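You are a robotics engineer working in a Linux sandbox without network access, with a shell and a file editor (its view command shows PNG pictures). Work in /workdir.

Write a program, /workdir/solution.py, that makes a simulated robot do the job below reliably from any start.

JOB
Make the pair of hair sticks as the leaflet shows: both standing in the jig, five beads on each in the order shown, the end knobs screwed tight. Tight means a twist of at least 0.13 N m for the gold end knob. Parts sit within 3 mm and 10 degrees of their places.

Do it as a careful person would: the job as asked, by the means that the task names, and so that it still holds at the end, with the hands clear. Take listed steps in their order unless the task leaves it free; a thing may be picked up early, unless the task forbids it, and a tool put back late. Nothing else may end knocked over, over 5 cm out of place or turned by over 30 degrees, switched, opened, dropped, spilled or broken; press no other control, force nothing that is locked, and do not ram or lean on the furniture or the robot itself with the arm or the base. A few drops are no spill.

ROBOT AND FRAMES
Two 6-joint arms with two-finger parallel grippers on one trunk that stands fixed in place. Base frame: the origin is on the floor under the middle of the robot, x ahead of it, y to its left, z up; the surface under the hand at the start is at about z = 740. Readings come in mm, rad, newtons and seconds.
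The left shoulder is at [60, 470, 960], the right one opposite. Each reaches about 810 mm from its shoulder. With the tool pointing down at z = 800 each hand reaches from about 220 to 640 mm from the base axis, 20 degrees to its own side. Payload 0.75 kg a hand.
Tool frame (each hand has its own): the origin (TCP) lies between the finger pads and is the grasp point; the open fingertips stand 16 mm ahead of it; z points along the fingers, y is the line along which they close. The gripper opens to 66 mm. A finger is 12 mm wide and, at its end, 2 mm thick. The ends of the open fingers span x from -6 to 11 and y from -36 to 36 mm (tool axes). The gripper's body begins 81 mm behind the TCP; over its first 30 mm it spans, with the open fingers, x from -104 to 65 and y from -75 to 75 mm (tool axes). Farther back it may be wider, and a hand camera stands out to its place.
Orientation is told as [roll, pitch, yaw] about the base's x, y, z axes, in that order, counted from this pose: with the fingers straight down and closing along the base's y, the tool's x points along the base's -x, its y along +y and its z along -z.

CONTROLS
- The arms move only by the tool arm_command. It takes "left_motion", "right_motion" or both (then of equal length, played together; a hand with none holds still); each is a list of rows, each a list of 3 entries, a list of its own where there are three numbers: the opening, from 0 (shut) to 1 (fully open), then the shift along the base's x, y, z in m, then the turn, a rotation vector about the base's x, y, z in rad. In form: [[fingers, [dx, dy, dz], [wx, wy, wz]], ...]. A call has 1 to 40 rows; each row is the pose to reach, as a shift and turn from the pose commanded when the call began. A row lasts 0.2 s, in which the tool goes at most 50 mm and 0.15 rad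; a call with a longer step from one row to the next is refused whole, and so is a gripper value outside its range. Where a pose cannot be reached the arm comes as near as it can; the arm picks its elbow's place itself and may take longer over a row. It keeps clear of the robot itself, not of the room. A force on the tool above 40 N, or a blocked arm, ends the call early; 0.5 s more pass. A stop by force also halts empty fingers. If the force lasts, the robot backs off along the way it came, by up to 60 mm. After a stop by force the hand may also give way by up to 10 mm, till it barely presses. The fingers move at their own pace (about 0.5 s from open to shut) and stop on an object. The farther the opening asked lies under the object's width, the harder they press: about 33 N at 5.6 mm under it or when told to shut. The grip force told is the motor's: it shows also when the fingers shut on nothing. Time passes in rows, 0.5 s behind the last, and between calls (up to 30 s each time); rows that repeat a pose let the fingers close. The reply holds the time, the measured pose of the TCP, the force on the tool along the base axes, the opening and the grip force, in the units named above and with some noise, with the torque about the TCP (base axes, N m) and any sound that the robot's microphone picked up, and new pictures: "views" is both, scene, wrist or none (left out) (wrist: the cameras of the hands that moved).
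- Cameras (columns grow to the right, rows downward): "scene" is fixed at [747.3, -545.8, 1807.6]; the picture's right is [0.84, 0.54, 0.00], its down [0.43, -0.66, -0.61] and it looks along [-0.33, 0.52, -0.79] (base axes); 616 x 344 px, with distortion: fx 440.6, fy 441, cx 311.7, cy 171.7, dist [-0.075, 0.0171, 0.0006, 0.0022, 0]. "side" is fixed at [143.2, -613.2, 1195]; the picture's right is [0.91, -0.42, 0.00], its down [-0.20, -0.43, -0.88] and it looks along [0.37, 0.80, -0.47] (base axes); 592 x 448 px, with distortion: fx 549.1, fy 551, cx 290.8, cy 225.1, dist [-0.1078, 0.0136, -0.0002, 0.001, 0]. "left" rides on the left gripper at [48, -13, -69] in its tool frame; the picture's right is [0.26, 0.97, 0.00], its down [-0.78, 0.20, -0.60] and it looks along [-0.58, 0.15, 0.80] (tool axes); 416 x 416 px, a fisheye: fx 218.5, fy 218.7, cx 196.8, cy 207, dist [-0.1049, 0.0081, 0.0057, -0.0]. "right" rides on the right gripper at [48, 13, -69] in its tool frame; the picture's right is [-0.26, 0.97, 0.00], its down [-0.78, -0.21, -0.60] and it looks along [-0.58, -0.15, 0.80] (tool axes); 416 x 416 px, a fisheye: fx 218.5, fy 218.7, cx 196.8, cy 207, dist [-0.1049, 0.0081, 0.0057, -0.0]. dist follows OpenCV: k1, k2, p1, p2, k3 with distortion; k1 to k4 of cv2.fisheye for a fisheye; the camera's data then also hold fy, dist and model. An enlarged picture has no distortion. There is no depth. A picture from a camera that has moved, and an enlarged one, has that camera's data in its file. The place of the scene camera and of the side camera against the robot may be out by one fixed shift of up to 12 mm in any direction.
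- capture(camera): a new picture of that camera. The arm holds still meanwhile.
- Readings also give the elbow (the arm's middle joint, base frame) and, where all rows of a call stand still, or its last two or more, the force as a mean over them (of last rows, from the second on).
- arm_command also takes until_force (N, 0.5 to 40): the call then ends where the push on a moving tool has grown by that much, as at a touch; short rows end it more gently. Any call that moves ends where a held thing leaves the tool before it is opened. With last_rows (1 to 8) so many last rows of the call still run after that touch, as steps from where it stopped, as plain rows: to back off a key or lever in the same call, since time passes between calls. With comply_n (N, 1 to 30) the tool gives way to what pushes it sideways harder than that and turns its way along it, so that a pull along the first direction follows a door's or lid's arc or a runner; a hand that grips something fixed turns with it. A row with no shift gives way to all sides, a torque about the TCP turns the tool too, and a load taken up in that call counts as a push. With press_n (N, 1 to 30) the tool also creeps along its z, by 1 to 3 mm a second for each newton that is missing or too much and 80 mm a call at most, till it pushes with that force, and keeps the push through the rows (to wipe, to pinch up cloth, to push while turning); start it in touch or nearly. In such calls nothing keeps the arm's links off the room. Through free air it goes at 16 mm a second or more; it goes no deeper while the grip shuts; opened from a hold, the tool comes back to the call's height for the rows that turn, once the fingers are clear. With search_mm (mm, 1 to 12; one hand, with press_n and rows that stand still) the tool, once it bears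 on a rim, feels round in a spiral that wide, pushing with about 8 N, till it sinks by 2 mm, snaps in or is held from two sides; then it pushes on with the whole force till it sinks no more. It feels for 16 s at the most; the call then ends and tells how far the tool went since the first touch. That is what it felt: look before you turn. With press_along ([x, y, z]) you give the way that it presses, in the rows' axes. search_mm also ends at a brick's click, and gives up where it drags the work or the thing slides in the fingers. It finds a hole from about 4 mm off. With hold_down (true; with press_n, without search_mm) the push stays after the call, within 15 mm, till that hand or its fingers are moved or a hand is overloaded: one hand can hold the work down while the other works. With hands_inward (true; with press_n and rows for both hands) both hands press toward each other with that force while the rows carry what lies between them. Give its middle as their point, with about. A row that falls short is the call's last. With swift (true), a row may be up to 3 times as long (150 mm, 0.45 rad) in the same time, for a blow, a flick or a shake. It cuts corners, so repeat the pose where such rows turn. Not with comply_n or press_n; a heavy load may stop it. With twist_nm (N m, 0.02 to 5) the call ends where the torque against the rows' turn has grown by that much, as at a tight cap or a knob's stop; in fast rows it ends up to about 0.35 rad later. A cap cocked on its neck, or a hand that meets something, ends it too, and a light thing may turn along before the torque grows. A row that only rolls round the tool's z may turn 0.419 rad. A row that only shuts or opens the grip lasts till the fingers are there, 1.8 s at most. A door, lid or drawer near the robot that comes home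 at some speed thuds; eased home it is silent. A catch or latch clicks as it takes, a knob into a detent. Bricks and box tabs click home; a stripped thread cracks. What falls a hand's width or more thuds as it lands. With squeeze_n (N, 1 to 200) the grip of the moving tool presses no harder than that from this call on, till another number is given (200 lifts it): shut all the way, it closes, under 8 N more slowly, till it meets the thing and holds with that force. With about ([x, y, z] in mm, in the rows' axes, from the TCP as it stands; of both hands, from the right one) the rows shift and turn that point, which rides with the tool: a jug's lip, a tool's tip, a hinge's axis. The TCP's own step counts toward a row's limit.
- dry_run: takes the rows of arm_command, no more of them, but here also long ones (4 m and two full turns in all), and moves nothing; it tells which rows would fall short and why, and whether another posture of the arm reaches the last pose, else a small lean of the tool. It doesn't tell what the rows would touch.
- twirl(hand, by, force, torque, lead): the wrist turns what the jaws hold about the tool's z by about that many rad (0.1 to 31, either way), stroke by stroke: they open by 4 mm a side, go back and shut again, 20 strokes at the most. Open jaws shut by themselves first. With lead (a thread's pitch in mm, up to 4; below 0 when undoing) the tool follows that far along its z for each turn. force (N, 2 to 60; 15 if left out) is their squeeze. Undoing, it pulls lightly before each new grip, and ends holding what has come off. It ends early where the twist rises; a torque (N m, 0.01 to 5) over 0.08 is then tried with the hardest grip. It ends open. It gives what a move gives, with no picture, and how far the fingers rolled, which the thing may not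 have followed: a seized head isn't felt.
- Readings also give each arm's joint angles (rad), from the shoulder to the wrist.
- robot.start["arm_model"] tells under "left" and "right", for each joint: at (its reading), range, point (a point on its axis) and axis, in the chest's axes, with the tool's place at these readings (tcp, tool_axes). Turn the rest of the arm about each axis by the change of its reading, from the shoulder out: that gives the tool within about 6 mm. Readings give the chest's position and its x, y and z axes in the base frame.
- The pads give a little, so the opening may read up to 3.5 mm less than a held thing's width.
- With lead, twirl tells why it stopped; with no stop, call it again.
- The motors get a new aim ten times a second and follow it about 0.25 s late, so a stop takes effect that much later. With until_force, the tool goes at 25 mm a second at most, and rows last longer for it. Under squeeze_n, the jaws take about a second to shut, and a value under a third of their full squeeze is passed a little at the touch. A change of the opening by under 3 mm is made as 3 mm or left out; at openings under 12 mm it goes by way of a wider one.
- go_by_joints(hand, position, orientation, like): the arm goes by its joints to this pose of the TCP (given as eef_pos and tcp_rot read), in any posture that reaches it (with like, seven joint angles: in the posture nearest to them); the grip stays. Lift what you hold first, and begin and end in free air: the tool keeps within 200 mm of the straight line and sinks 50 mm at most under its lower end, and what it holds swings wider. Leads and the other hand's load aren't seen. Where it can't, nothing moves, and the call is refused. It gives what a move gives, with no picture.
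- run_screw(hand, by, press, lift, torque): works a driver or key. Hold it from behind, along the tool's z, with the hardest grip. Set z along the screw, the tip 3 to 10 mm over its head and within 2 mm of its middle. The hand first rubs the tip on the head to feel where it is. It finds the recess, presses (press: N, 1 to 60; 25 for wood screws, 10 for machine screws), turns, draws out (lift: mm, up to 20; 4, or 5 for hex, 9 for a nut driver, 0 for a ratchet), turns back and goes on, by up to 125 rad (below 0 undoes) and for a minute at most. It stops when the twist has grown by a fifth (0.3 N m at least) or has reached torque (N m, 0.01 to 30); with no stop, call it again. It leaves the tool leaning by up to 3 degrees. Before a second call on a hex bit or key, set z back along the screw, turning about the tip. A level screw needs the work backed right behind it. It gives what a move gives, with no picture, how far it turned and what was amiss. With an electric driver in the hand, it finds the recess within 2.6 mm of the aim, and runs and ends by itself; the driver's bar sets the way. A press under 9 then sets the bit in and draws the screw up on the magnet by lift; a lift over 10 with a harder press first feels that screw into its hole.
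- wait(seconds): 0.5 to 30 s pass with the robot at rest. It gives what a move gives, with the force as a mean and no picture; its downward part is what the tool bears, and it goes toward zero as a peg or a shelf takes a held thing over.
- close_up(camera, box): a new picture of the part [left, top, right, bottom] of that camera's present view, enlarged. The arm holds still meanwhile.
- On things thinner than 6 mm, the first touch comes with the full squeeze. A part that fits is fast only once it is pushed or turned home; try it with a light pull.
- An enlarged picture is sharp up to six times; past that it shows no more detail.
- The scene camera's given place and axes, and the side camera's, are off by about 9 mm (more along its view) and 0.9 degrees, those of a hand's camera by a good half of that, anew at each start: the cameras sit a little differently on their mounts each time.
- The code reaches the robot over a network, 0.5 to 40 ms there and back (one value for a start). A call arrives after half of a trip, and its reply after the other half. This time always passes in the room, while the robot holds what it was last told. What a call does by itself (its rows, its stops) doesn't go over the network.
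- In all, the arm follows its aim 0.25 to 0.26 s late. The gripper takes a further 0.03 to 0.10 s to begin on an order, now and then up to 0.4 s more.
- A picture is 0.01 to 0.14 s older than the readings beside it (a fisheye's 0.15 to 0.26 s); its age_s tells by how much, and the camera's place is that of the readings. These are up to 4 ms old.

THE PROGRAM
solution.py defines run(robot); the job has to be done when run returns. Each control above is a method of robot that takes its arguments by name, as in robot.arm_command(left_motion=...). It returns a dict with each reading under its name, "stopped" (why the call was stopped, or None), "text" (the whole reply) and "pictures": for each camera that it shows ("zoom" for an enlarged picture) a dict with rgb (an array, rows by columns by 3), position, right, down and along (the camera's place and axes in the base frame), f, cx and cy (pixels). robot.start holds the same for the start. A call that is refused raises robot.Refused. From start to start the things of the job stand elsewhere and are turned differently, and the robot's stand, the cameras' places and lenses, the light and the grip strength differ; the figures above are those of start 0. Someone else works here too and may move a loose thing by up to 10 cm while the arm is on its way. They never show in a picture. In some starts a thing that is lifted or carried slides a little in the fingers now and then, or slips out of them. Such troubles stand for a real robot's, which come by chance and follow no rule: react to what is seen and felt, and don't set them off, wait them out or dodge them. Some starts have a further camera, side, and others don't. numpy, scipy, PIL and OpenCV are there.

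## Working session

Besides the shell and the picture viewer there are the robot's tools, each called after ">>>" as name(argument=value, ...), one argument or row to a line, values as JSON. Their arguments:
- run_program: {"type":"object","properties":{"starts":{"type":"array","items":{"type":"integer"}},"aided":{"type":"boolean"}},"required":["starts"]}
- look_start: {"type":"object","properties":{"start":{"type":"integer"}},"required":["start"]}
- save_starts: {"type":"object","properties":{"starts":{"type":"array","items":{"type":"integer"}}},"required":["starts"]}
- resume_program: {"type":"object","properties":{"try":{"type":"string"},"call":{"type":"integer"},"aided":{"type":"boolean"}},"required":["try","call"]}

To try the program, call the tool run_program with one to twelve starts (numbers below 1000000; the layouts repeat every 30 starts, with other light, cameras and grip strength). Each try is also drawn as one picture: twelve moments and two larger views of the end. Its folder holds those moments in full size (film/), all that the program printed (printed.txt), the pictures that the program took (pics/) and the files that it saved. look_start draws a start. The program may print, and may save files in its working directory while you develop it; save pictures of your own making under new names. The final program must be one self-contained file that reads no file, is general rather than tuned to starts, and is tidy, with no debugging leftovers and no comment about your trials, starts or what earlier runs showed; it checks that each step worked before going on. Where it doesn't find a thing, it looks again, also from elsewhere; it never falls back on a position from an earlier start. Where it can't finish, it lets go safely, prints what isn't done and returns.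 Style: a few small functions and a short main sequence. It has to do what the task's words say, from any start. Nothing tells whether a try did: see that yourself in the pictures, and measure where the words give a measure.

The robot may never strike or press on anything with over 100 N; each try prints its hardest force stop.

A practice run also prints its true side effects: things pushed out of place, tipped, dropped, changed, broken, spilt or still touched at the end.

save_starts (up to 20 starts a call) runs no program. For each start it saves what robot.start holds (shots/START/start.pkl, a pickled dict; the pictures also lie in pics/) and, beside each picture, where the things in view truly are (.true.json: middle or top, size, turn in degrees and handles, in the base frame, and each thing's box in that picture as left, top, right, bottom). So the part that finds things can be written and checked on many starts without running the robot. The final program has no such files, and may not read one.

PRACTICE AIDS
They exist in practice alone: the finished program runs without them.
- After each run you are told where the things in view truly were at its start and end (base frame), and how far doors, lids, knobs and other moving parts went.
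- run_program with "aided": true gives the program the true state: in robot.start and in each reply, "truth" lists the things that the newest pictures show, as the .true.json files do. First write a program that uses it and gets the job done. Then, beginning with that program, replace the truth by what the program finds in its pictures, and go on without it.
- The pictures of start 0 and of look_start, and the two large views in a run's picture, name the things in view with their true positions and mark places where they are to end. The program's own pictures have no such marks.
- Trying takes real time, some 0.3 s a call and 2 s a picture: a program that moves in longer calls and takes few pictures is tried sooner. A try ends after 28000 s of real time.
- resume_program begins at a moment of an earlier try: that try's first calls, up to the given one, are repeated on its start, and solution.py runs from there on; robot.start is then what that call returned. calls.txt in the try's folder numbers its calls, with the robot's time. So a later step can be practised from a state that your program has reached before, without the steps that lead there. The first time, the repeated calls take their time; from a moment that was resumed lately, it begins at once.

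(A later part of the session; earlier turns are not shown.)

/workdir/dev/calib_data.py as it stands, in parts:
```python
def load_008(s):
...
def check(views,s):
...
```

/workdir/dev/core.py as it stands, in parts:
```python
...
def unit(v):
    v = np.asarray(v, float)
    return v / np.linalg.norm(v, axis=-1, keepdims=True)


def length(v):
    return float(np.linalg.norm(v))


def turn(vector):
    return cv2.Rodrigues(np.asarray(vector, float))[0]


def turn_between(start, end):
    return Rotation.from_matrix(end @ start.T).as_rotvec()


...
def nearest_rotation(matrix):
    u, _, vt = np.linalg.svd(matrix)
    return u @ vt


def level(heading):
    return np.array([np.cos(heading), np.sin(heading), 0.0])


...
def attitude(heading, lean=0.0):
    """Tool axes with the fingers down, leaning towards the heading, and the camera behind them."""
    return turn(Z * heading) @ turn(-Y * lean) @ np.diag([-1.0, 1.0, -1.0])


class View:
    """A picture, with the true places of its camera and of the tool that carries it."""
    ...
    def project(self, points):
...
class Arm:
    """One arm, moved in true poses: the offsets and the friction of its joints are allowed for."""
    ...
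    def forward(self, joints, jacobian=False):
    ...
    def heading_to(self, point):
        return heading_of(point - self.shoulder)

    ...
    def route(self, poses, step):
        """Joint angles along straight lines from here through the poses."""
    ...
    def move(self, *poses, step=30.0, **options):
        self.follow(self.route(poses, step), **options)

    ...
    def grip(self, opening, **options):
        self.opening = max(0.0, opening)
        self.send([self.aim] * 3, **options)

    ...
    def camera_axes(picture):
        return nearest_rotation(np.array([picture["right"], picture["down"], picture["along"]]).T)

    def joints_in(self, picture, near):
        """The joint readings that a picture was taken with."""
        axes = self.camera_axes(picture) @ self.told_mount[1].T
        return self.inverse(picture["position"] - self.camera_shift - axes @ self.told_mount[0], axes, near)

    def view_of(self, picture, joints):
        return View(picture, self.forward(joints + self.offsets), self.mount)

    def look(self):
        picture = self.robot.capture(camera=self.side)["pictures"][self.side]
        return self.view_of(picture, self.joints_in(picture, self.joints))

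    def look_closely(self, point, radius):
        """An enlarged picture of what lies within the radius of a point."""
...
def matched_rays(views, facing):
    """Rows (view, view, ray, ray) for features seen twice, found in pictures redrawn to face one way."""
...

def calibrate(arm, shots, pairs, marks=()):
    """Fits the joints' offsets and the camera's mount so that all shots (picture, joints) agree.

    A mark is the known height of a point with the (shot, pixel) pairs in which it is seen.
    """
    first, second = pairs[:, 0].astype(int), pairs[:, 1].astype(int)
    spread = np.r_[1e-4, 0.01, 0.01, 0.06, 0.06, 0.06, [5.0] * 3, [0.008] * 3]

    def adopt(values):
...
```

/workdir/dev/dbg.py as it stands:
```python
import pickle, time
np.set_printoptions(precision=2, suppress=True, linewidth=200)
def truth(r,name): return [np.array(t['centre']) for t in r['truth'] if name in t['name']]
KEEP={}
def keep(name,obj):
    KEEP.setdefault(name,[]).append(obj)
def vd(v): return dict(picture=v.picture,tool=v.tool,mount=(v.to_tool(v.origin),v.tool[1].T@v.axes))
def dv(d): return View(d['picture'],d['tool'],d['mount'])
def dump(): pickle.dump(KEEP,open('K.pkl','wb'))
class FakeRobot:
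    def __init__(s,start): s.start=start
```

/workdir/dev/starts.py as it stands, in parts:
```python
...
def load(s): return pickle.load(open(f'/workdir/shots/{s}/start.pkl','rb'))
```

View /workdir/tmp/m.png

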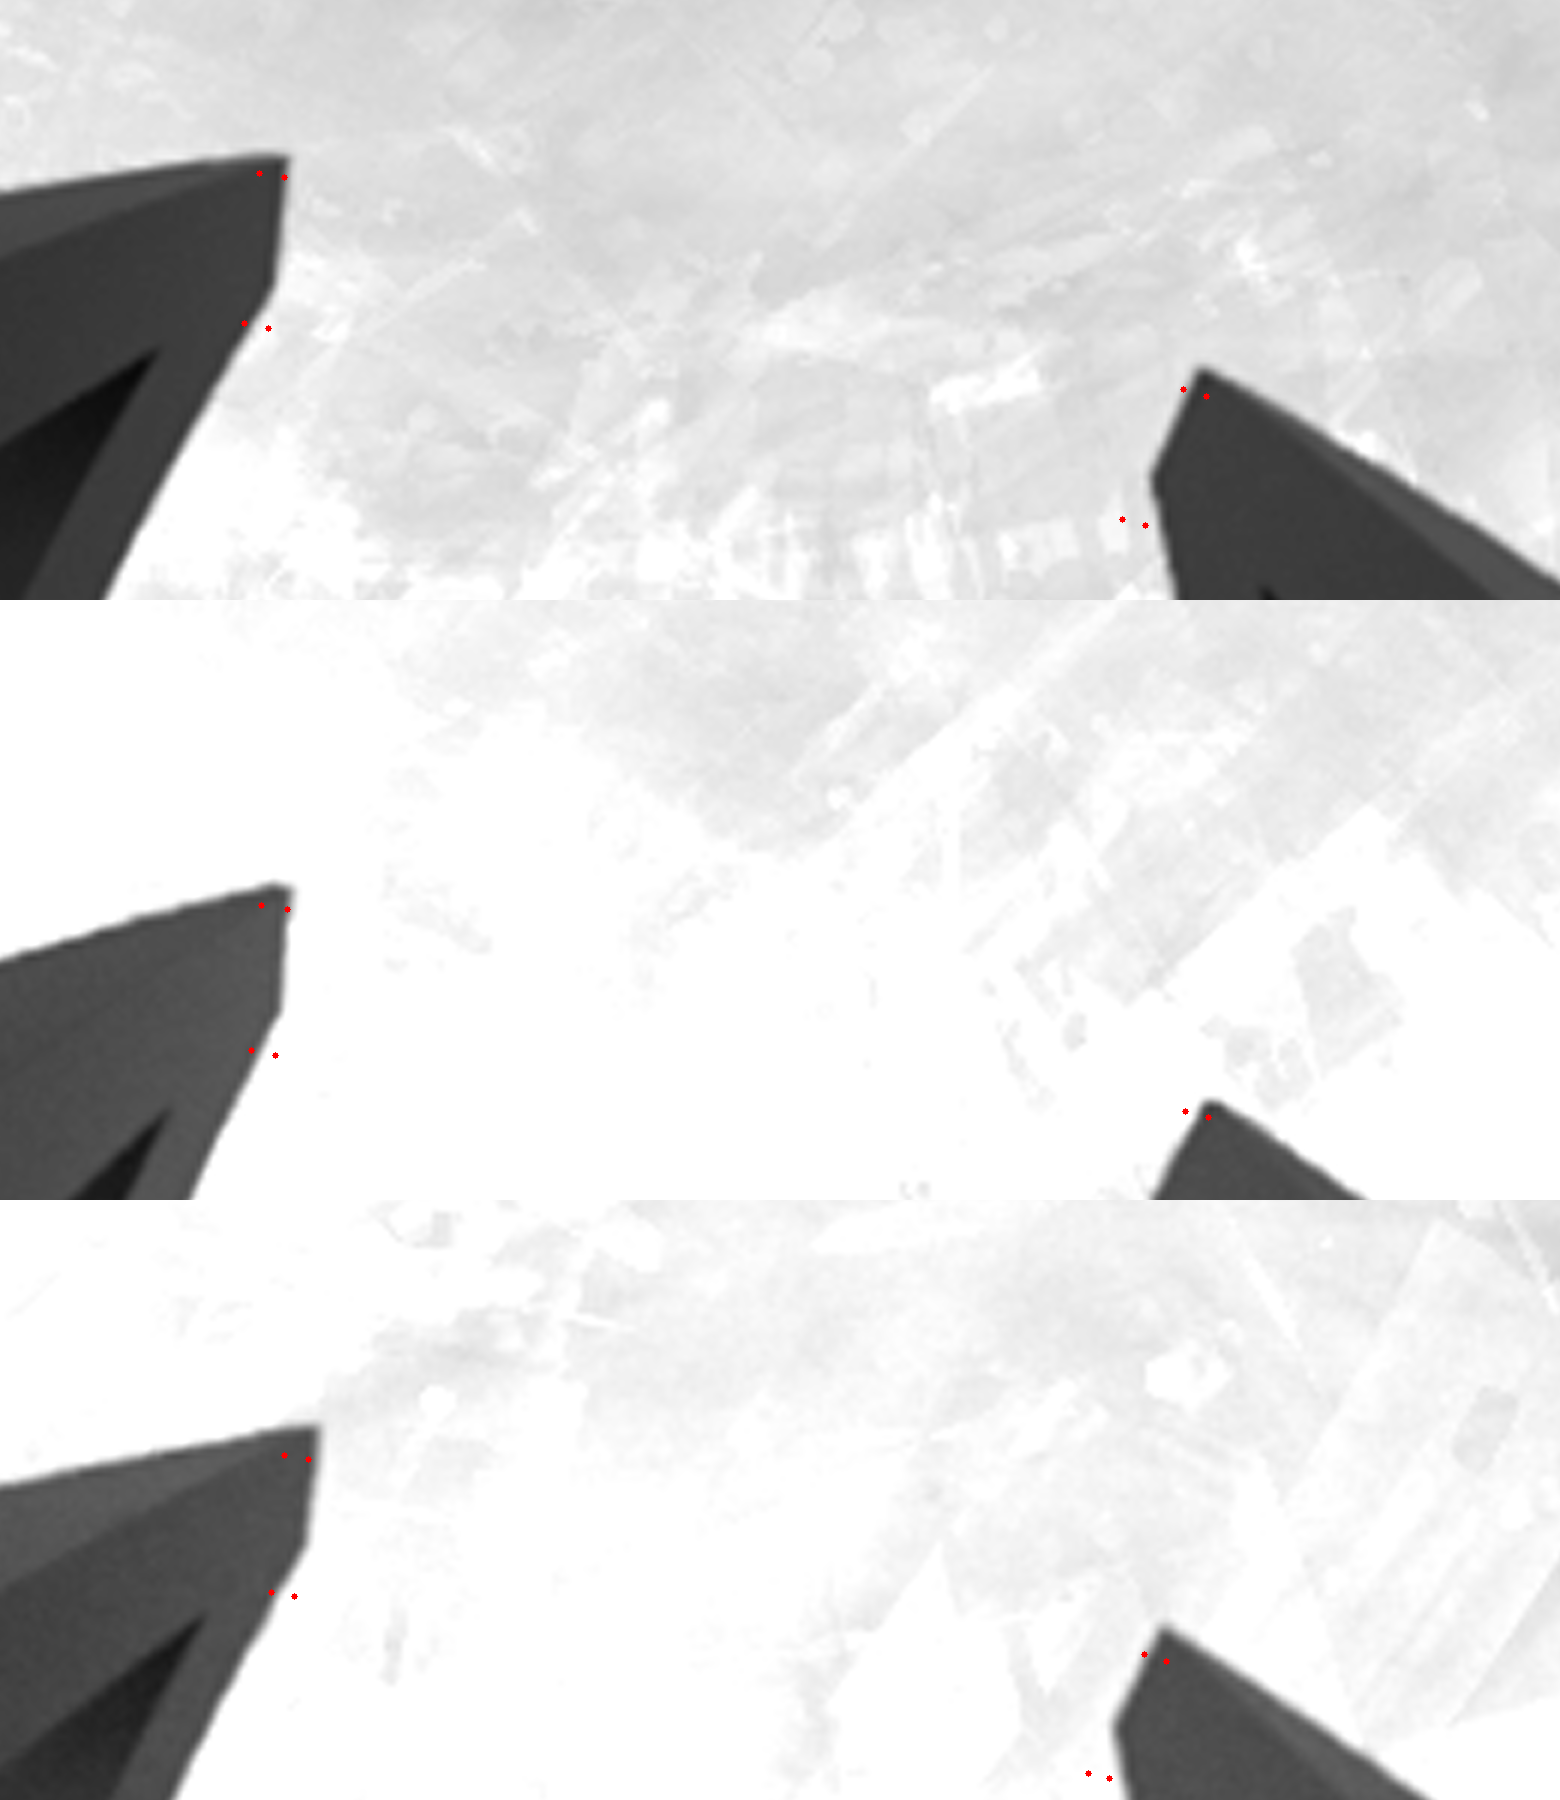

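```bash
cd /workdir && cat > tmp/a.py <<'E'
for f in 'core dbg starts calib_data'.split(): exec(open(f'dev/{f}.py').read())
P=pickle.load(open('tmp/pairs.pkl','rb'))
for s in (0,1):
    L,shots=load_008(s); pairs=P[s]; calibrate(L,shots,pairs)
    first, second = pairs[:, 0].astype(int), pairs[:, 1].astype(int)
    def gaps(views):
        origins, axes = np.array([v.origin for v in views]), np.array([v.axes for v in views])
        a = np.einsum("nij,nj->ni", axes[first], pairs[:, 2:5]); b = np.einsum("nij,nj->ni", axes[second], pairs[:, 5:])
        base = unit(origins[second] - origins[first])
        return np.sum(np.cross(a, b) * base, 1) / np.sqrt(np.sum(np.cross(a, base) ** 2 + np.cross(b, base) ** 2, 1))
    g=gaps([L.view_of(*x) for x in shots]); ok=abs(g)<0.004; pairs=pairs[ok]; first=first[ok]; second=second[ok]
    x0=np.r_[L.offsets,L.mount[0]-L.told_mount[0],turn_between(L.told_mount[1],L.mount[1])]
    levs=[]
    for p,j in shots:
        pp,R,J=L.forward(j,True); levs.append(J[2]+np.cross(J[3:].T,-120*R[:,2])[:,2])
    levs=np.array(levs); qm=np.mean([j for p,j in shots],0)
    spread = np.r_[1e-4, 0.02, 0.02, 0.06, 0.06, 0.06, [5.0] * 3, [0.008] * 3]
    def views(x,mode):
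        v=x[:12]*spread; e=x[12:]; out=[]
        mount=L.told_mount[0]+v[6:9],turn(v[9:])@L.told_mount[1]
        for (p,j),l in zip(shots,levs):
            q=j+v[:6]
            if mode=='comp': q=q-np.r_[0,e[0],e[1],e[2],e[2],0]*l*3e-5
            if mode=='gain': q=q+e*0.01*(j-qm)
            if mode=='play': q=q+np.r_[0,0,0,e[0],e[1],0]*np.tanh(-l/5)*0.005
            if mode=='sin': q=q+0.01*(e[:6]*np.sin(j)+e[6:]*np.cos(j))
            pos,R=L.forward(q)
            if mode=='mix': pos=pos+e[0]*(L.forward(j)[0]-pos)
            out.append(View(p,(pos,R),mount))
        return out
    for mode,n in (('none',0),('comp',3),('gain',6),('play',2),('mix',1),('sin',12)):
        def f(x):
            m=gaps(views(x,mode))/0.001; return np.r_[np.sign(m)*np.sqrt(np.log1p(m*m)),2*x]
        r=least_squares(f,np.r_[x0/spread,np.zeros(n)]); x=r.x; g=gaps(views(x,mode))
        print(s,mode,round(r.cost),'med %.2f'%(np.median(abs(g))*1000),np.degrees((x[:12]*spread)[:6]),(x[:12]*spread)[6:9],x[12:],end=''); check(views(x,mode),s)
E
python3 tmp/a.py
```

```text
0 none 6357 med 0.76 [ 0.    0.03  0.06  4.06 -0.87 -0.95] [-8.96  4.86  3.65] []   knob 15 [  0.99 -12.35  -6.9 ] 0.28   knob 14 [ -0.75 -11.28  -5.72] 0.74
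0 comp 6258 med 0.75 [ 0.   -0.09  0.22  4.06 -0.76 -0.94] [-8.75  4.83  2.86] [ 0.05 -0.51 -0.54]   knob 16 [  1.15 -12.38  -4.75] 0.36   knob 12 [ -0.07 -11.78  -4.6 ] 0.44
0 gain 6272 med 0.75 [ 0.    0.12 -0.16  4.06 -0.77 -0.95] [-8.74  4.84  3.12] [-0.06  0.19  0.27  0.05  0.24  0.  ]   knob 15 [  1.66 -12.52  -6.2 ] 0.32   knob 13 [  0.24 -12.02  -5.79] 0.41
0 play 6349 med 0.76 [ 0.    0.02  0.04  4.06 -0.85 -0.95] [-8.93  4.85  3.48] [-0.02 -0.02]   knob 15 [  0.98 -12.36  -6.53] 0.27   knob 13 [ -0.47 -11.67  -5.97] 0.49
0 mix 6319 med 0.76 [-0.   -0.02  0.06  4.02 -0.87 -0.93] [-8.95  4.92  3.67] [-0.03]   knob 15 [  1.13 -12.51  -6.58] 0.28   knob 13 [ -0.5  -11.68  -5.53] 0.58
0 sin 6217 med 0.74 [-0.    0.37 -0.19  4.09 -0.83 -1.02] [-8.79  4.87  3.12] [ 0.24 -0.13  0.09  0.05  0.12  0.01  0.52 -0.4  -0.14 -0.06 -0.15  0.15]   knob 15 [  1.19 -14.67  -6.93] 0.45   knob 15 [ -1.7  -13.06  -4.3 ] 1.09
1 none 8561 med 0.89 [-0.    0.45  0.06 -1.36 -1.5   2.84] [-0.29  1.39  8.39] []   knob 23 [ 5.31  5.63 -8.25] 0.36   knob 23 [ 4.35  5.75 -8.09] 0.43
1 comp 8417 med 0.86 [-0.   -0.32  0.44 -1.37 -1.39  2.83] [-0.32  1.37  7.3 ] [ 0.31 -0.36 -0.72]   knob 22 [ 4.91  5.91 -3.59] 0.31   knob 21 [ 4.17  5.9  -4.  ] 0.42
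1 gain 8428 med 0.86 [ 0.    0.13  0.25 -1.37 -1.47  2.83] [-0.59  1.37  8.02] [-0.03  0.22  0.    0.03 -0.02 -0.06]   knob 23 [ 4.85  5.85 -6.01] 0.37   knob 23 [ 3.9   5.94 -5.99] 0.4
1 play 8534 med 0.89 [ 0.    0.39  0.05 -1.36 -1.49  2.83] [-0.32  1.37  8.15] [-0.07 -0.01]   knob 23 [ 5.53  5.49 -7.42] 0.37   knob 23 [ 4.64  5.65 -7.43] 0.45
1 mix 8550 med 0.89 [-0.    0.45  0.06 -1.34 -1.47  2.82] [-0.24  1.37  8.37] [-0.04]   knob 23 [ 5.27  5.66 -8.4 ] 0.35   knob 23 [ 4.35  5.8  -8.24] 0.43
1 sin 8326 med 0.85 [ 0.    0.32  0.04 -1.28 -1.37  2.79] [-0.41  1.37  8.06] [ 0.5   0.18  0.44  0.06 -0.07 -0.07  0.46 -0.7  -0.13 -0.16 -0.07  0.12]   knob 23 [ 4.07  2.58 -5.78] 0.39   knob 23 [ 3.48  2.84 -5.91] 0.44
```

```bash
cd /workdir && python3 - <<'E'
s=open('dev/core.py').read()
a=s.index('def calibrate(')
s=s[:a]+'''def fit_offsets(arm, shots):
    """Fits the joints' offsets and the camera's mount so that all shots (picture, joints) agree."""
    views = [arm.view_of(*shot) for shot in shots]
    pairs = np.reshape(matched_rays(views, attitude(0)) + matched_rays(views, attitude(0, 1.2)), (-1, 8))
    pairs = pairs[np.sum(pairs[:, 2:5] * pairs[:, 5:], axis=1) < np.cos(0.02)]
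    first, second = pairs[:, :2].astype(int).T
    spread = np.r_[1e-4, 0.002, 0.002, 0.06, 0.06, 0.06, [5.0] * 3, [0.008] * 3]

    def gaps(values):
        values = values * spread
        arm.offsets = values[:6]
        arm.mount = arm.told_mount[0] + values[6:9], turn(values[9:]) @ arm.told_mount[1]
        views = [arm.view_of(*shot) for shot in shots]
        origins, axes = np.array([v.origin for v in views]), np.array([v.axes for v in views])
        a = np.einsum("nij,nj->ni", axes[first], pairs[:, 2:5])
        b = np.einsum("nij,nj->ni", axes[second], pairs[:, 5:])
        base = unit(origins[second] - origins[first])
        return np.sum(np.cross(a, b) * base, 1) / np.sqrt(np.sum(np.cross(a, base) ** 2 + np.cross(b, base) ** 2, 1))

    def misfit(values, scale):
        misses = gaps(values) / scale
        return np.r_[np.sign(misses) * np.sqrt(np.log1p(misses ** 2)), 4 * values]

    values = np.zeros(12)
    for scale in (0.02, 0.005, 0.0015):
        values = least_squares(misfit, values, args=(scale,), max_nfev=25).x
    return int(np.sum(abs(gaps(values)) < 0.002))


def survey(arm):
    """Takes a picture at each station; returns the shots (picture, joints)."""
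    pictures, joints = [], []
    for pose in stations(arm):
        arm.move(pose)
        pictures.append(arm.look().picture)
        joints.append(arm.joints)
    poses = [arm.forward(j) for j in joints]
    fit = np.linalg.lstsq(np.vstack([np.c_[axes, np.eye(3)] for _, axes in poses]),
                          np.hstack([p["position"] - at for p, (at, _) in zip(pictures, poses)]), rcond=None)[0]
    arm.told_mount = arm.mount = (
        fit[:3], nearest_rotation(sum(axes.T @ arm.camera_axes(p) for p, (_, axes) in zip(pictures, poses))))
    arm.camera_shift = fit[3:]
    return [(picture, arm.joints_in(picture, near)) for picture, near in zip(pictures, joints)]


def stations(arm):
    """Poses high over the table, turned and tilted every way, on the arm's own side."""
    side = np.sign(arm.shoulder[1])
    table = [(330, 330, 950, 0.0, 0.0, 0.0), (400, 380, 900, -0.7, 0.1, 0.3), (430, 300, 900, -1.4, -0.2, 0.0),
             (330, 260, 910, -0.9, 0.5, -0.3), (420, 220, 920, 0.5, 0.1, 0.35), (380, 150, 900, 0.0, 0.6, 0.0),
             (440, 90, 950, -0.6, 0.3, 0.0), (350, 80, 930, -1.5, 0.0, 0.25), (350, 90, 900, -0.7, 0.5, 0.2),
             (330, 130, 970, -0.3, -0.3, -0.2), (400, 130, 900, 0.4, 0.0, 0.0), (300, 200, 900, 0.1, 0.2, -0.35),
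             (420, 200, 980, -0.4, 0.6, 0.3), (370, 250, 930, -0.5, 0.0, 0.0)]
    return [(np.array([x, side * y, z]), attitude(side * heading, lean) @ turn(X * side * roll))
            for x, y, z, heading, lean, roll in table]
'''
open('dev/core.py','w').write(s)
E
cat > tmp/a.py <<'E'
for f in 'core dbg starts'.split(): exec(open(f'dev/{f}.py').read())
for s in (0,8,17):
  for side in ('left','right'):
    L=Arm(FakeRobot(load(s)),side)
    for pose in stations(L):
        path=np.array(L.route([pose],30)); L.joints=path[-1]
        if s==0: print(side,len(path),path[:,4].min().round(2),path[:,2].min().round(2),path[-1])
E
python3 tmp/a.py
cat > dev/e9.py <<'E'
def run(robot):
    try: main(robot)
    finally: dump()
def main(robot):
    L=Arm(robot,'left'); Rr=Arm(robot,'right'); keep('start',robot.start)
    Rr.move(stations(Rr)[0])
    for A in (L,Rr):
        shots=survey(A); n=fit_offsets(A,shots); keep('shots',shots); keep('cal',(A.told_mount,A.camera_shift,A.mount,A.offsets))
        print(n,np.degrees(A.offsets),A.mount[0]-A.told_mount[0]); A.move(stations(A)[0])
    T=[t for t in robot.start['truth'] if 'bead' in t['name'] and 'tray' not in t['name']]
    seen=set(); Rr.grip(40)
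    for t in T:
        if t['name'] in seen: continue
        seen.add(t['name']); c=np.array(t['centre']); R=attitude(Rr.heading_to(c),0.35)
        Rr.move((c+[0,0,60],R),(c+[0,0,35],R)); keep('bead',(t,vd(Rr.look()),vd(Rr.look_closely(c,25))))
        Rr.move((c+[0,0,60],R))
    Rr.move(stations(Rr)[0])
    m=np.mean(truth(robot.start,'stick'),0); jig=m+[52,-222,56]
    L.move((jig+[0,0,60],attitude(-0.3,0.1))); keep('slot',vd(L.look())); keep('slot',vd(L.look_closely(jig,60)))
    L.move((m+[0,0,110],attitude(-1.57,0.0)),(m+[0,0,60],attitude(-1.57,0.0))); keep('stick',vd(L.look()))
    s=truth(robot.start,'stick')[1]
    L.move((s+[0,10,40],attitude(-1.57,0.45))); keep('stick',vd(L.look())); keep('stick',vd(L.look_closely(s+[0,-20,0],25)))
    L.move((s+[0,10,90],attitude(-0.3,0.1)))
    for k in truth(robot.start,'knob'):
        R=attitude(L.heading_to(k),0.2)
        L.move((k+[0,0,70],R),(k+[0,0,40],R)); keep('knob',(k,vd(L.look()),vd(L.look_closely(k,25))))
    L.move(stations(L)[0])
E
cat dev/core.py dev/dbg.py dev/e9.py > solution.py
```

```text
left 4 1.18 1.78 [ 0.48 -0.11  2.07  0.    1.18  0.48]
left 7 1.09 1.95 [ 0.09  0.17  1.95  0.33  1.14 -0.78]
left 7 1.15 1.65 [ 0.51  0.35  1.65 -0.16  1.27 -0.84]
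left 8 0.45 1.76 [ 0.81 -0.17  2.42 -0.62  0.45  0.49]
left 12 0.47 1.91 [0.57 0.15 1.91 0.12 0.73 0.97]
left 6 0.69 1.91 [ 1.    0.26  1.91 -0.75  0.77  1.5 ]
left 6 0.76 1.32 [ 0.81  0.46  1.32 -0.07  1.07  0.23]
left 9 1.11 1.14 [ 0.85  0.6   1.14  0.2   1.56 -0.67]
left 8 0.48 1.26 [ 0.87  0.24  1.92  0.26  0.48 -0.08]
left 9 0.63 1.13 [ 0.9   0.54  1.13 -0.    1.83  0.57]
left 7 1.25 1.16 [0.79 0.5  1.39 0.   1.25 1.18]
left 5 1.25 1.48 [ 1.02  0.28  1.81 -0.33  1.31  1.28]
left 9 0.56 1.84 [ 0.55 -0.    1.99  0.41  0.56 -0.23]
left 6 0.66 1.82 [ 0.62  0.15  1.82 -0.    1.17  0.12]
right 11 1.18 0.95 [ 0.48 -0.11  2.07  0.    1.18  0.48]
right 7 1.09 1.95 [ 0.09  0.17  1.95  0.33  1.14 -0.78]
right 7 1.15 1.65 [ 0.51  0.35  1.65 -0.16  1.27 -0.84]
right 8 0.45 1.76 [ 0.81 -0.17  2.42 -0.62  0.45  0.49]
right 12 0.47 1.91 [0.57 0.15 1.91 0.12 0.73 0.97]
right 6 0.69 1.91 [ 1.    0.26  1.91 -0.75  0.77  1.5 ]
right 6 0.76 1.32 [ 0.81  0.46  1.32 -0.07  1.07  0.23]
right 9 1.11 1.14 [ 0.85  0.6   1.14  0.2   1.56 -0.67]
right 8 0.48 1.26 [ 0.87  0.24  1.92  0.26  0.48 -0.08]
right 9 0.63 1.13 [ 0.9   0.54  1.13 -0.    1.83  0.57]
right 7 1.25 1.16 [0.79 0.5  1.39 0.   1.25 1.18]
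right 5 1.25 1.48 [ 1.02  0.28  1.81 -0.33  1.31  1.28]
right 9 0.56 1.84 [ 0.55 -0.    1.99  0.41  0.56 -0.23]
right 6 0.66 1.82 [0.62 0.15 1.82 0.   1.17 0.12]
```

>>> run_program(
  starts=[0,4,13],
  aided=true,
)

```text
start 0: the program ran to its end; ended at 149 s after 101 calls; force stops 0; side effects: none; picture: runs/015_start0/film.png
truly, at the start (base frame, mm): brown hair stick middle [388.0, 302.0, 764.0], turned 0.0 degrees; gold spacer bead middle [402.0, -141.0, 748.0], turned -116.0 degrees; pink barrel bead middle [398.0, -37.0, 751.0], turned -116.0 degrees; white pearl bead middle [426.0, -205.0, 752.0], turned -116.0 degrees; teal faceted bead middle [422.0, -100.0, 751.0], turned -116.0 degrees; purple drum bead middle [337.0, -160.0, 749.0], turned -116.0 degrees; brown hair stick middle [436.0, 302.0, 764.0], turned 0.0 degrees; gold spacer bead middle [488.0, -81.0, 748.0], turned -116.0 degrees; pink barrel bead middle [382.0, -182.0, 751.0], turned -116.0 degrees; white pearl bead middle [378.0, -78.0, 752.0], turned -116.0 degrees; teal faceted bead middle [357.0, -119.0, 751.0], turned -116.0 degrees; purple drum bead middle [467.0, -122.0, 749.0], turned -116.0 degrees; gold end knob middle [539.0, 323.0, 757.0], turned -91.0 degrees; gold end knob middle [537.0, 277.0, 757.0], turned -90.0 degrees; orange barrel bead middle [443.0, -59.0, 751.0], turned -116.0 degrees; bead tray middle [412.0, -121.0, 744.0], turned -116.0 degrees
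truly, at the end (base frame, mm): brown hair stick middle [388.0, 302.0, 764.0], turned 0.0 degrees; gold spacer bead middle [402.0, -141.0, 748.0], turned -116.0 degrees; pink barrel bead middle [398.0, -37.0, 751.0], turned -116.0 degrees; white pearl bead middle [426.0, -205.0, 752.0], turned -116.0 degrees; teal faceted bead middle [422.0, -100.0, 751.0], turned -116.0 degrees; purple drum bead middle [337.0, -160.0, 749.0], turned -116.0 degrees; brown hair stick middle [436.0, 302.0, 764.0], turned 0.0 degrees; gold spacer bead middle [488.0, -81.0, 748.0], turned -116.0 degrees; pink barrel bead middle [382.0, -182.0, 751.0], turned -116.0 degrees; white pearl bead middle [378.0, -78.0, 752.0], turned -116.0 degrees; teal faceted bead middle [357.0, -119.0, 751.0], turned -116.0 degrees; purple drum bead middle [467.0, -122.0, 749.0], turned -116.0 degrees; gold end knob middle [539.0, 323.0, 757.0], turned -91.0 degrees; gold end knob middle [537.0, 277.0, 757.0], turned -90.0 degrees; green faceted bead middle [447.0, -163.0, 751.0], turned -116.0 degrees; bead tray middle [412.0, -121.0, 744.0], turned -116.0 degrees
4051 [-0.   -0.05 -0.03  3.99 -0.84 -1.07] [-8.66  4.74  3.89]
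3015 [-0.    0.04 -0.22 -3.81 -0.52  4.77] [ 1.93 -0.76  6.51]

start 4: the program ran to its end; ended at 150 s after 101 calls; force stops 0; side effects: none; picture: runs/015_start4/film.png
truly, at the start (base frame, mm): brown hair stick middle [388.0, 352.0, 764.0], turned 0.0 degrees; gold spacer bead middle [400.0, -145.0, 748.0], turned -75.0 degrees; pink barrel bead middle [327.0, -69.0, 751.0], turned -75.0 degrees; white pearl bead middle [460.0, -176.0, 752.0], turned -75.0 degrees; teal faceted bead middle [387.0, -100.0, 751.0], turned -75.0 degrees; purple drum bead middle [364.0, -202.0, 749.0], turned -75.0 degrees; brown hair stick middle [436.0, 352.0, 764.0], turned 0.0 degrees; gold spacer bead middle [424.0, -43.0, 748.0], turned -75.0 degrees; pink barrel bead middle [412.0, -189.0, 751.0], turned -75.0 degrees; white pearl bead middle [339.0, -113.0, 752.0], turned -75.0 degrees; teal faceted bead middle [351.0, -158.0, 751.0], turned -75.0 degrees; purple drum bead middle [436.0, -87.0, 749.0], turned -75.0 degrees; gold end knob middle [542.0, 374.0, 757.0], turned -90.0 degrees; gold end knob middle [542.0, 326.0, 757.0], turned -90.0 degrees; orange barrel bead middle [375.0, -56.0, 751.0], turned -75.0 degrees; bead tray middle [394.0, -122.0, 744.0], turned -75.0 degrees
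truly, at the end (base frame, mm): brown hair stick middle [388.0, 352.0, 764.0], turned 0.0 degrees; gold spacer bead middle [400.0, -145.0, 748.0], turned -75.0 degrees; pink barrel bead middle [327.0, -69.0, 751.0], turned -75.0 degrees; white pearl bead middle [460.0, -176.0, 752.0], turned -75.0 degrees; teal faceted bead middle [411.0, -81.0, 751.0], turned -77.0 degrees; purple drum bead middle [364.0, -202.0, 749.0], turned -75.0 degrees; brown hair stick middle [436.0, 352.0, 764.0], turned 0.0 degrees; gold spacer bead middle [424.0, -43.0, 748.0], turned -75.0 degrees; pink barrel bead middle [412.0, -189.0, 751.0], turned -75.0 degrees; white pearl bead middle [339.0, -113.0, 752.0], turned -75.0 degrees; teal faceted bead middle [351.0, -158.0, 751.0], turned -75.0 degrees; purple drum bead middle [436.0, -87.0, 749.0], turned -75.0 degrees; gold end knob middle [542.0, 374.0, 757.0], turned -90.0 degrees; gold end knob middle [542.0, 326.0, 757.0], turned -90.0 degrees; bandana middle [490.0, -440.0, 744.0], its own corners [[292.0, -536.0, 740.0], [545.0, -456.0, 744.0], [695.0, -390.0, 741.0], [385.0, -521.0, 741.0]], 60% lying open; bead tray middle [394.0, -122.0, 744.0], turned -75.0 degrees
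2401 [-0.    0.02 -0.06 -0.17 -2.94  0.08] [ 1.24 -1.64 -6.47]
1852 [ 0.   -0.03 -0.16 -3.54 -0.07  0.05] [ 2.4  -1.09 -8.77]

start 13: the program ran to its end; ended at 150 s after 101 calls; force stops 0; side effects: none; picture: runs/015_start13/film.png
truly, at the start (base frame, mm): brown hair stick middle [338.0, 302.0, 764.0], turned 0.0 degrees; gold spacer bead middle [398.0, -214.0, 748.0], turned -81.0 degrees; pink barrel bead middle [334.0, -132.0, 751.0], turned -81.0 degrees; white pearl bead middle [455.0, -252.0, 752.0], turned -81.0 degrees; teal faceted bead middle [391.0, -169.0, 751.0], turned -81.0 degrees; purple drum bead middle [357.0, -268.0, 749.0], turned -81.0 degrees; brown hair stick middle [386.0, 302.0, 764.0], turned 0.0 degrees; gold spacer bead middle [433.0, -116.0, 748.0], turned -81.0 degrees; pink barrel bead middle [406.0, -260.0, 751.0], turned -81.0 degrees; white pearl bead middle [342.0, -177.0, 752.0], turned -81.0 degrees; teal faceted bead middle [349.0, -223.0, 751.0], turned -81.0 degrees; purple drum bead middle [440.0, -161.0, 749.0], turned -81.0 degrees; gold end knob middle [448.0, 373.0, 748.0], turned 140.0 degrees; gold end knob middle [493.0, 274.0, 757.0], turned -93.0 degrees; orange barrel bead middle [384.0, -124.0, 751.0], turned -81.0 degrees; bead tray middle [395.0, -192.0, 744.0], turned -81.0 degrees
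truly, at the end (base frame, mm): brown hair stick middle [338.0, 302.0, 764.0], turned 0.0 degrees; gold spacer bead middle [398.0, -214.0, 748.0], turned -81.0 degrees; pink barrel bead middle [334.0, -132.0, 751.0], turned -81.0 degrees; white pearl bead middle [455.0, -252.0, 752.0], turned -81.0 degrees; teal faceted bead middle [391.0, -169.0, 751.0], turned -81.0 degrees; purple drum bead middle [357.0, -268.0, 749.0], turned -81.0 degrees; brown hair stick middle [386.0, 302.0, 764.0], turned 0.0 degrees; gold spacer bead middle [433.0, -116.0, 748.0], turned -81.0 degrees; pink barrel bead middle [406.0, -260.0, 751.0], turned -81.0 degrees; white pearl bead middle [342.0, -177.0, 752.0], turned -81.0 degrees; teal faceted bead middle [349.0, -223.0, 751.0], turned -81.0 degrees; purple drum bead middle [440.0, -161.0, 749.0], turned -81.0 degrees; gold end knob middle [448.0, 373.0, 748.0], turned 140.0 degrees; gold end knob middle [493.0, 274.0, 757.0], turned -93.0 degrees; bead tray middle [395.0, -192.0, 744.0], turned -81.0 degrees; green faceted bead middle [448.0, -206.0, 751.0], turned -81.0 degrees
1991 [ 0.    0.04 -0.22 -1.17 -1.24  0.  ] [-6.18 -2.95  1.79]
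2783 [ 0.   -0.02 -0.13 -4.33 -0.48  4.2 ] [  0.56  -2.5  -13.18]
```

```bash
cd /workdir && cat > tmp/a.py <<'E'
for f in 'core dbg starts'.split(): exec(open(f'dev/{f}.py').read())
rows=[]
for s in (0,4,13):
    K=pickle.load(open(f'runs/015_start{s}/K.pkl','rb'))
    rows.append(np.hstack([cv2.resize(b[2]['picture']['rgb'],(280,280),interpolation=cv2.INTER_AREA) for b in K['bead']][:6]))
    ims=[K['slot'][1],K['stick'][1],K['stick'][2],K['knob'][0][2],K['knob'][1][2],K['bead'][0][1]]
    rows.append(np.hstack([cv2.resize(b['picture']['rgb'],(280,280),interpolation=cv2.INTER_AREA) for b in ims]))
cv2.imwrite('tmp/m.png',np.vstack(rows)[...,::-1])
E
python3 tmp/a.py
```

```text
(no output)
```

View /workdir/tmp/m.png

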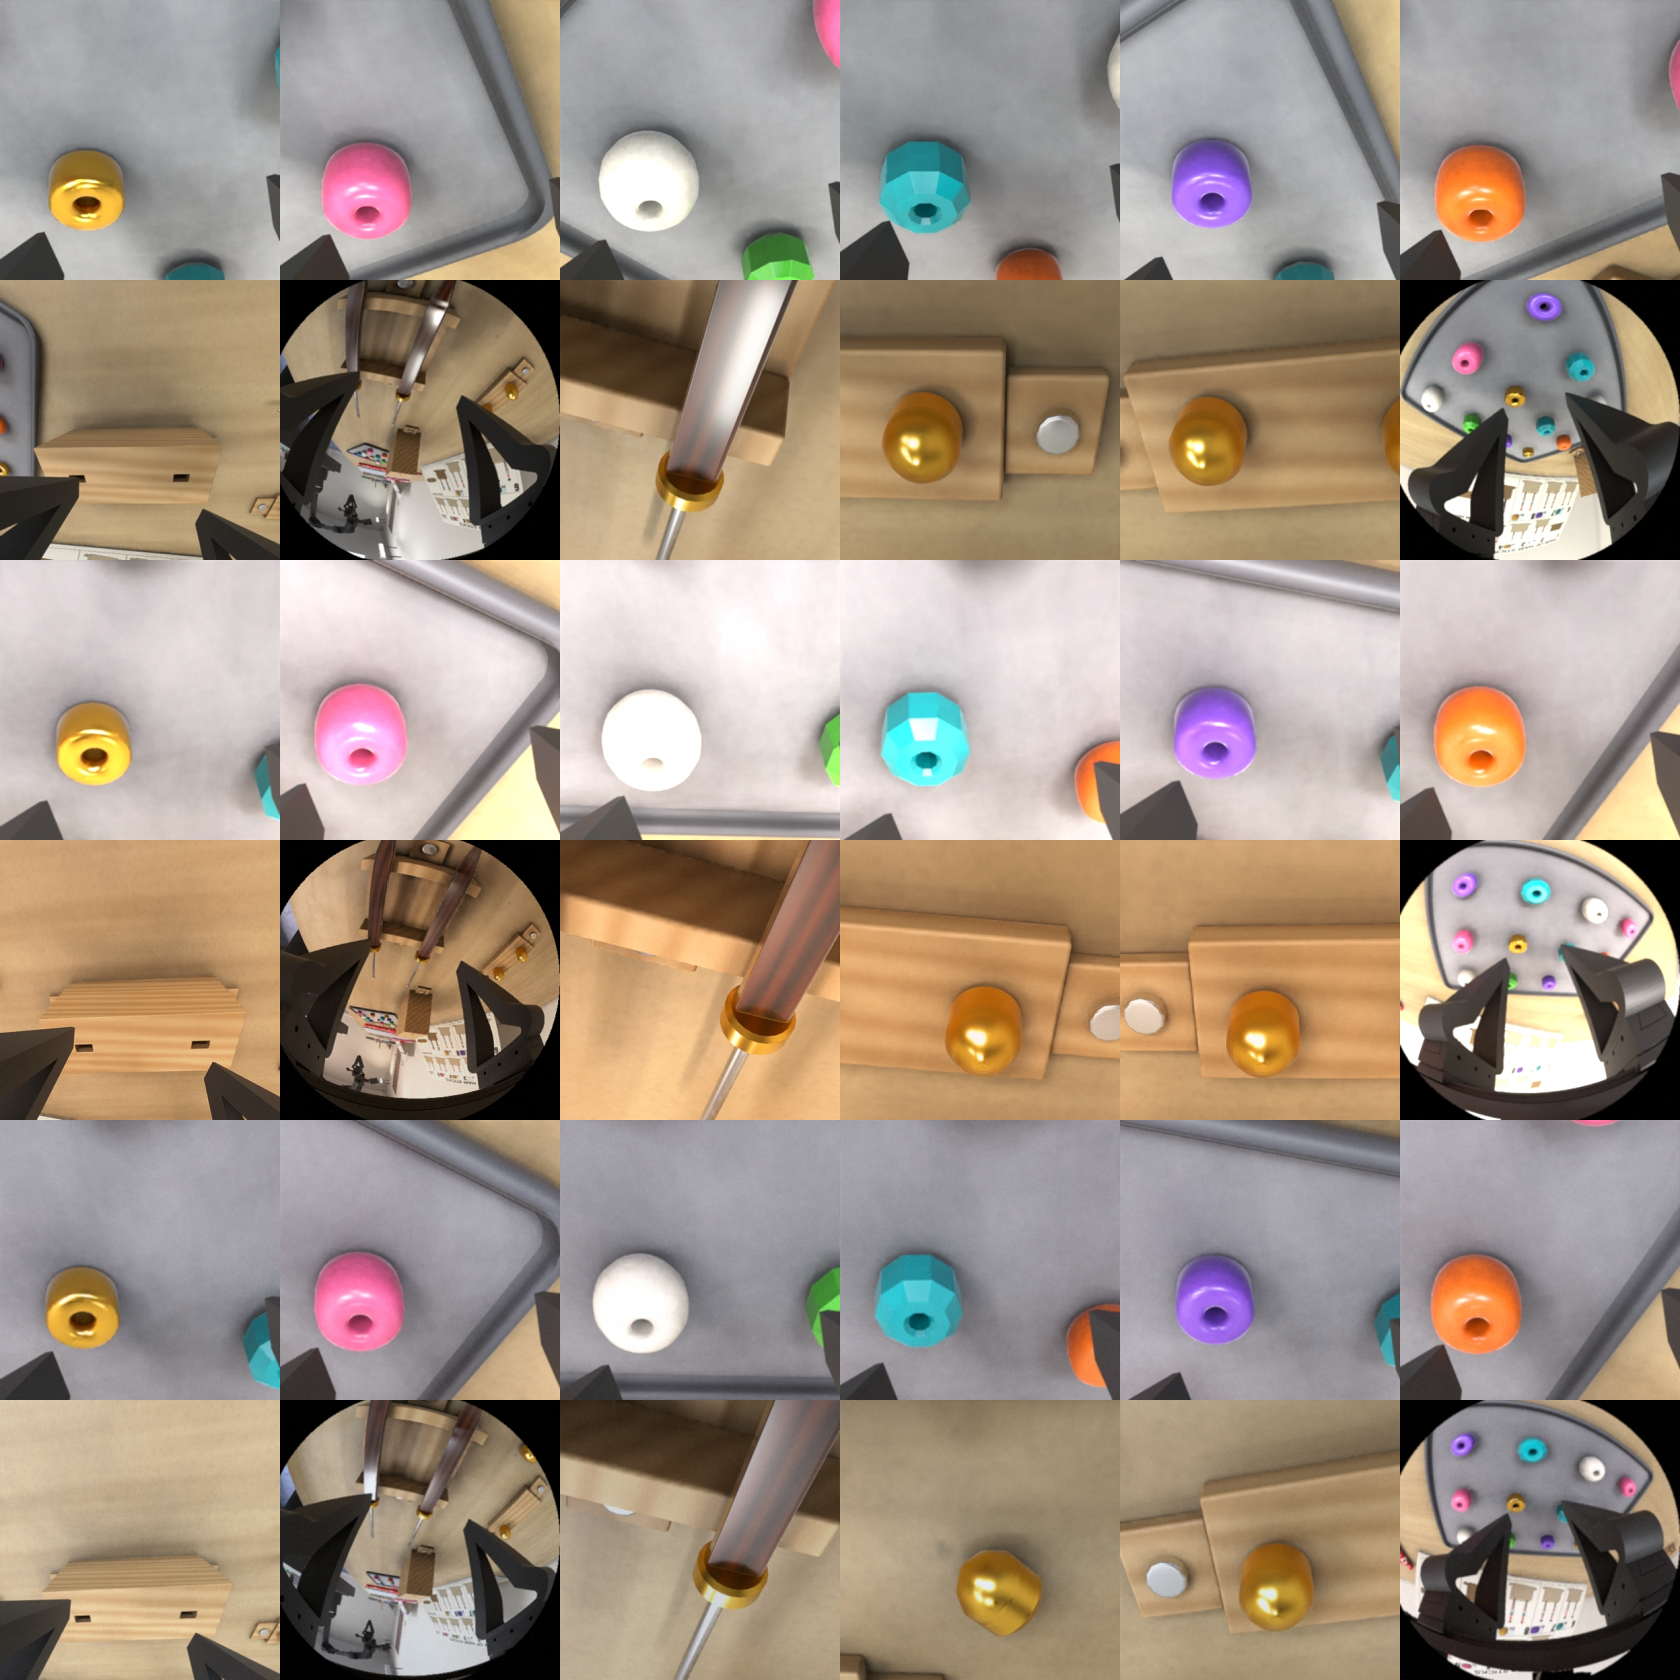

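```bash
cd /workdir && cat > dev/vision.py <<'E'


# ---------------------------------------------------------------- outlines

def lathe(profile, sides=36):
    """Points on a body of revolution about z, from its (height, radius) pairs."""
    return np.array([radius * level(angle) + height * Z for height, radius in profile
                     for angle in np.arange(sides) * 2 * np.pi / sides])


def rounded(height, radius, end_radius, power):
    """A bead about its middle."""
    return lathe([(share * height / 2, radius - (radius - end_radius) * abs(share) ** power)
                  for share in np.sin(np.linspace(-1, 1, 13) * np.pi / 2)])


def outline(view, parts, spacing):
    """Points on the outline of some convex parts, and its outward normals in the picture."""
    hulls = [cv2.convexHull(np.float32(view.project(part)), returnPoints=False)[:, 0] for part in parts]
    rings = [part[np.r_[hull, hull[0]]] for part, hull in zip(parts, hulls)]
    points, normals = [], []
    for ring in rings:
        steps = np.diff(view.project(ring), axis=0)
        run = np.r_[0, np.cumsum(np.linalg.norm(steps, axis=1))]
        at = np.arange(spacing / 2, run[-1], spacing)
        rim = np.column_stack([np.interp(at, run, ring[:, k]) for k in range(3)])
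        pixels = view.project(rim)
        free = np.all((pixels > 3) & (pixels < np.array(view.rgb.shape[1::-1]) - 4), axis=1)
        for other in rings:
            if other is not ring:
                contour = np.float32(view.project(other))
                free &= np.array([cv2.pointPolygonTest(contour, pixel, True) < -1 for pixel in pixels.tolist()])
        points.append(rim[free])
        normals.append(unit(steps[np.searchsorted(run, at[free]) - 1] @ [[0, -1], [1, 0]]))
    return np.vstack(points), np.vstack(normals)


def slopes(view, blur):
    """The gradients of brightness and of two colour ratios, as an array (row, column, channel, xy)."""
    red, green, blue = np.log(cv2.GaussianBlur(np.float32(view.rgb), (0, 0), blur) + 25).transpose(2, 0, 1)
    layers = np.dstack([(red + green + blue) / 4, red - green, blue - green])
    return np.stack(np.gradient(layers, axis=(1, 0)), axis=-1) * blur


def best_shift(view, parts, reach):
    """The shift in pixels, within reach, at which an outline agrees best with the picture's edges."""
    points, normals = outline(view, parts, 5.0)
    field = slopes(view, 2.5)
    field = field / (np.linalg.norm(field, axis=(2, 3), keepdims=True) + 0.012)
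    field = np.pad(field, [(reach, reach), (reach, reach), (0, 0), (0, 0)])
    score = sum(np.linalg.norm(field[row:row + 2 * reach + 1:2, column:column + 2 * reach + 1:2] @ normal, axis=2) ** 2
                for (column, row), normal in zip(np.rint(view.project(points)).astype(int), normals))
    return np.array(np.unravel_index(np.argmax(score), score.shape))[::-1] * 2 - reach


def nearest_edges(field, pixels, normals, reach):
    """How far along each normal the clearest edge lies, and how clear it is (0 to 1)."""
    steps = np.arange(-2 * reach, 2 * reach + 0.1, 0.25)
    places = np.float32(pixels[:, None] + steps[:, None] * normals[:, None])
    across = sum(cv2.remap(field[..., k].copy(), places, None, cv2.INTER_CUBIC) * normals[:, None, None, k]
                 for k in range(2))
    strength = np.linalg.norm(across, axis=2)
    peaks = strength * (strength >= np.roll(strength, 1, 1)) * (strength >= np.roll(strength, -1, 1))
    peaks[:, [0, -1]] = 0
    clear = peaks / (peaks + 0.015)
    best = np.argmax(clear * np.exp(-0.5 * (steps / reach) ** 2), axis=1)
    return steps[best], clear[np.arange(len(best)), best]


def fit_outline(view, parts, pose, reach, spread, tilt=0.0):
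    """Fits convex parts to a picture's edges, from a guess at their pose that may be reach mm off.

    spread (mm along x, y, z) and tilt say how firmly the guess is held. Returns the pose and the
    share of the outline that was found.
    """
    def placed(values):
        return pose[0] + values[:3] * spread, turn(values[3:] * tilt) @ pose[1]

    def bodies(values):
        position, axes = placed(values)
        return [position + part @ axes.T for part in parts]

    values, field = np.zeros(6), slopes(view, 1.2)
    shift = best_shift(view, bodies(values), int(reach * view.focal[0] / length(pose[0] - view.origin)))
    for search in (None, 5.0, 3.0, 2.0, 2.0):
        points, normals = outline(view, bodies(values), 4.0)
        pixels, (position, axes) = view.project(points), placed(values)
        own = (points - position) @ axes
        gaps, clear = nearest_edges(field, pixels, normals, search) if search else (normals @ shift, 1.0)

        def misses(values):
            position, axes = placed(values)
            return np.sum((view.project(position + own @ axes.T) - pixels) * normals, axis=1) - gaps

        def misfit(values):
            soft = (search or 100.0) / 2
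            return np.r_[clear * soft * np.arctan(misses(values) / soft) / 3, values]

        values = least_squares(misfit, values).x
    return placed(values), float(np.mean((abs(misses(values)) < 1.5) & (clear > 0.3)))
E
cat >> dev/dbg.py <<'E'
def draw(view,parts,pose,im=None,k=2,col=(0,255,0)):
    if im is None: im=cv2.resize(view.rgb,None,fx=k,fy=k,interpolation=cv2.INTER_CUBIC)
    pts,n=outline(view,[pose[0]+p@pose[1].T for p in parts],4.0)
    for p in view.project(pts): cv2.circle(im,tuple(int(round(a)) for a in ((p+.5)*k-.5)*16),int(10*k),col,-1,cv2.LINE_AA,4)
    return im
def sheet(ims,cols,size=None,out='/workdir/tmp/m.png'):
    size=size or 1600//cols
    ims=[cv2.resize(i,(size,size),interpolation=cv2.INTER_AREA) for i in ims]
    ims+=[ims[0]*0]*(-len(ims)%cols)
    cv2.imwrite(out,np.vstack([np.hstack(ims[i:i+cols]) for i in range(0,len(ims),cols)])[...,::-1])
def crop(im,c,h):
    return cv2.getRectSubPix(im,(int(2*h),int(2*h)),(float(c[0]),float(c[1])))
E
cat > tmp/a.py <<'E'
for f in 'core vision dbg starts'.split(): exec(open(f'dev/{f}.py').read())
SH={'gold':rounded(9,7.5,6.0,8),'pink':rounded(14,9,5.5,4),'orange':rounded(14,9,5.5,4),'white':rounded(16,10,6,2.3),'teal':lathe([(-7,5.5),(-3,8.85),(3,8.85),(7,5.5)]),'purple':rounded(11,8,5.5,5),
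 'knob':lathe([(-9,8)]+[(1+8*np.sin(a),8*np.cos(a)) for a in np.linspace(0,np.pi/2,9)])}
ims=[]
for s in (0,4,13):
    K=pickle.load(open(f'runs/015_start{s}/K.pkl','rb'))
    for name,c,v in [(t['name'].split()[0],np.array(t['centre']),dv(z)) for t,f,z in K['bead']]+[('knob',k,dv(z)) for k,f,z in K['knob'][1:]]:
        t0=time.time(); pose,q=fit_outline(v,[SH[name]],(c,np.eye(3)),22,np.array([20,20,20.]))
        print(s,name,pose[0]-c,round(q,2),round(length(pose[0]-v.origin)),round(time.time()-t0,2))
        ims.append(crop(draw(v,[SH[name]],pose),v.project(pose[0])*2,180))
sheet(ims,7)
E
python3 tmp/a.py
```

```text
0 gold [ 8.25 -8.21  5.39] 0.76 103 0.18
0 pink [ 8.95 -7.74  5.98] 0.67 102 0.2
0 white [ 7.39 -8.84  2.51] 1.0 106 0.2
0 teal [ 8.3  -8.99  5.85] 0.6 101 0.22
0 purple [ 9.04 -6.34  3.42] 0.74 105 0.19
0 orange [ 9.6  -8.34  6.4 ] 0.6 102 0.2
0 knob [  0.61 -12.32  -2.85] 0.55 114 0.19
4 gold [ 6.32 -8.59  5.4 ] 0.76 118 0.16
4 pink [ 8.98 -8.    3.  ] 0.76 119 0.21
4 white [ 6.25 -9.67  3.44] 1.0 118 0.19
4 teal [  7.21 -10.11   4.84] 0.68 112 0.2
4 purple [ 7.4  -8.05  2.58] 0.72 118 0.18
4 orange [10.26 -8.02  1.87] 0.82 118 0.21
4 knob [11.92  0.99 -2.97] 0.59 131 0.2
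13 gold [  7.42 -10.76   5.21] 0.78 118 0.16
13 pink [10.2  -8.4   3.42] 0.86 121 0.19
13 white [  6.86 -11.48   2.39] 1.0 123 0.18
13 teal [  7.43 -11.08   5.16] 0.64 117 0.2
13 purple [ 7.43 -8.69  2.17] 0.83 125 0.15
13 orange [10.71 -8.97  3.08] 0.84 122 0.21
13 knob [10.15  3.53 -3.29] 0.64 121 0.18
```

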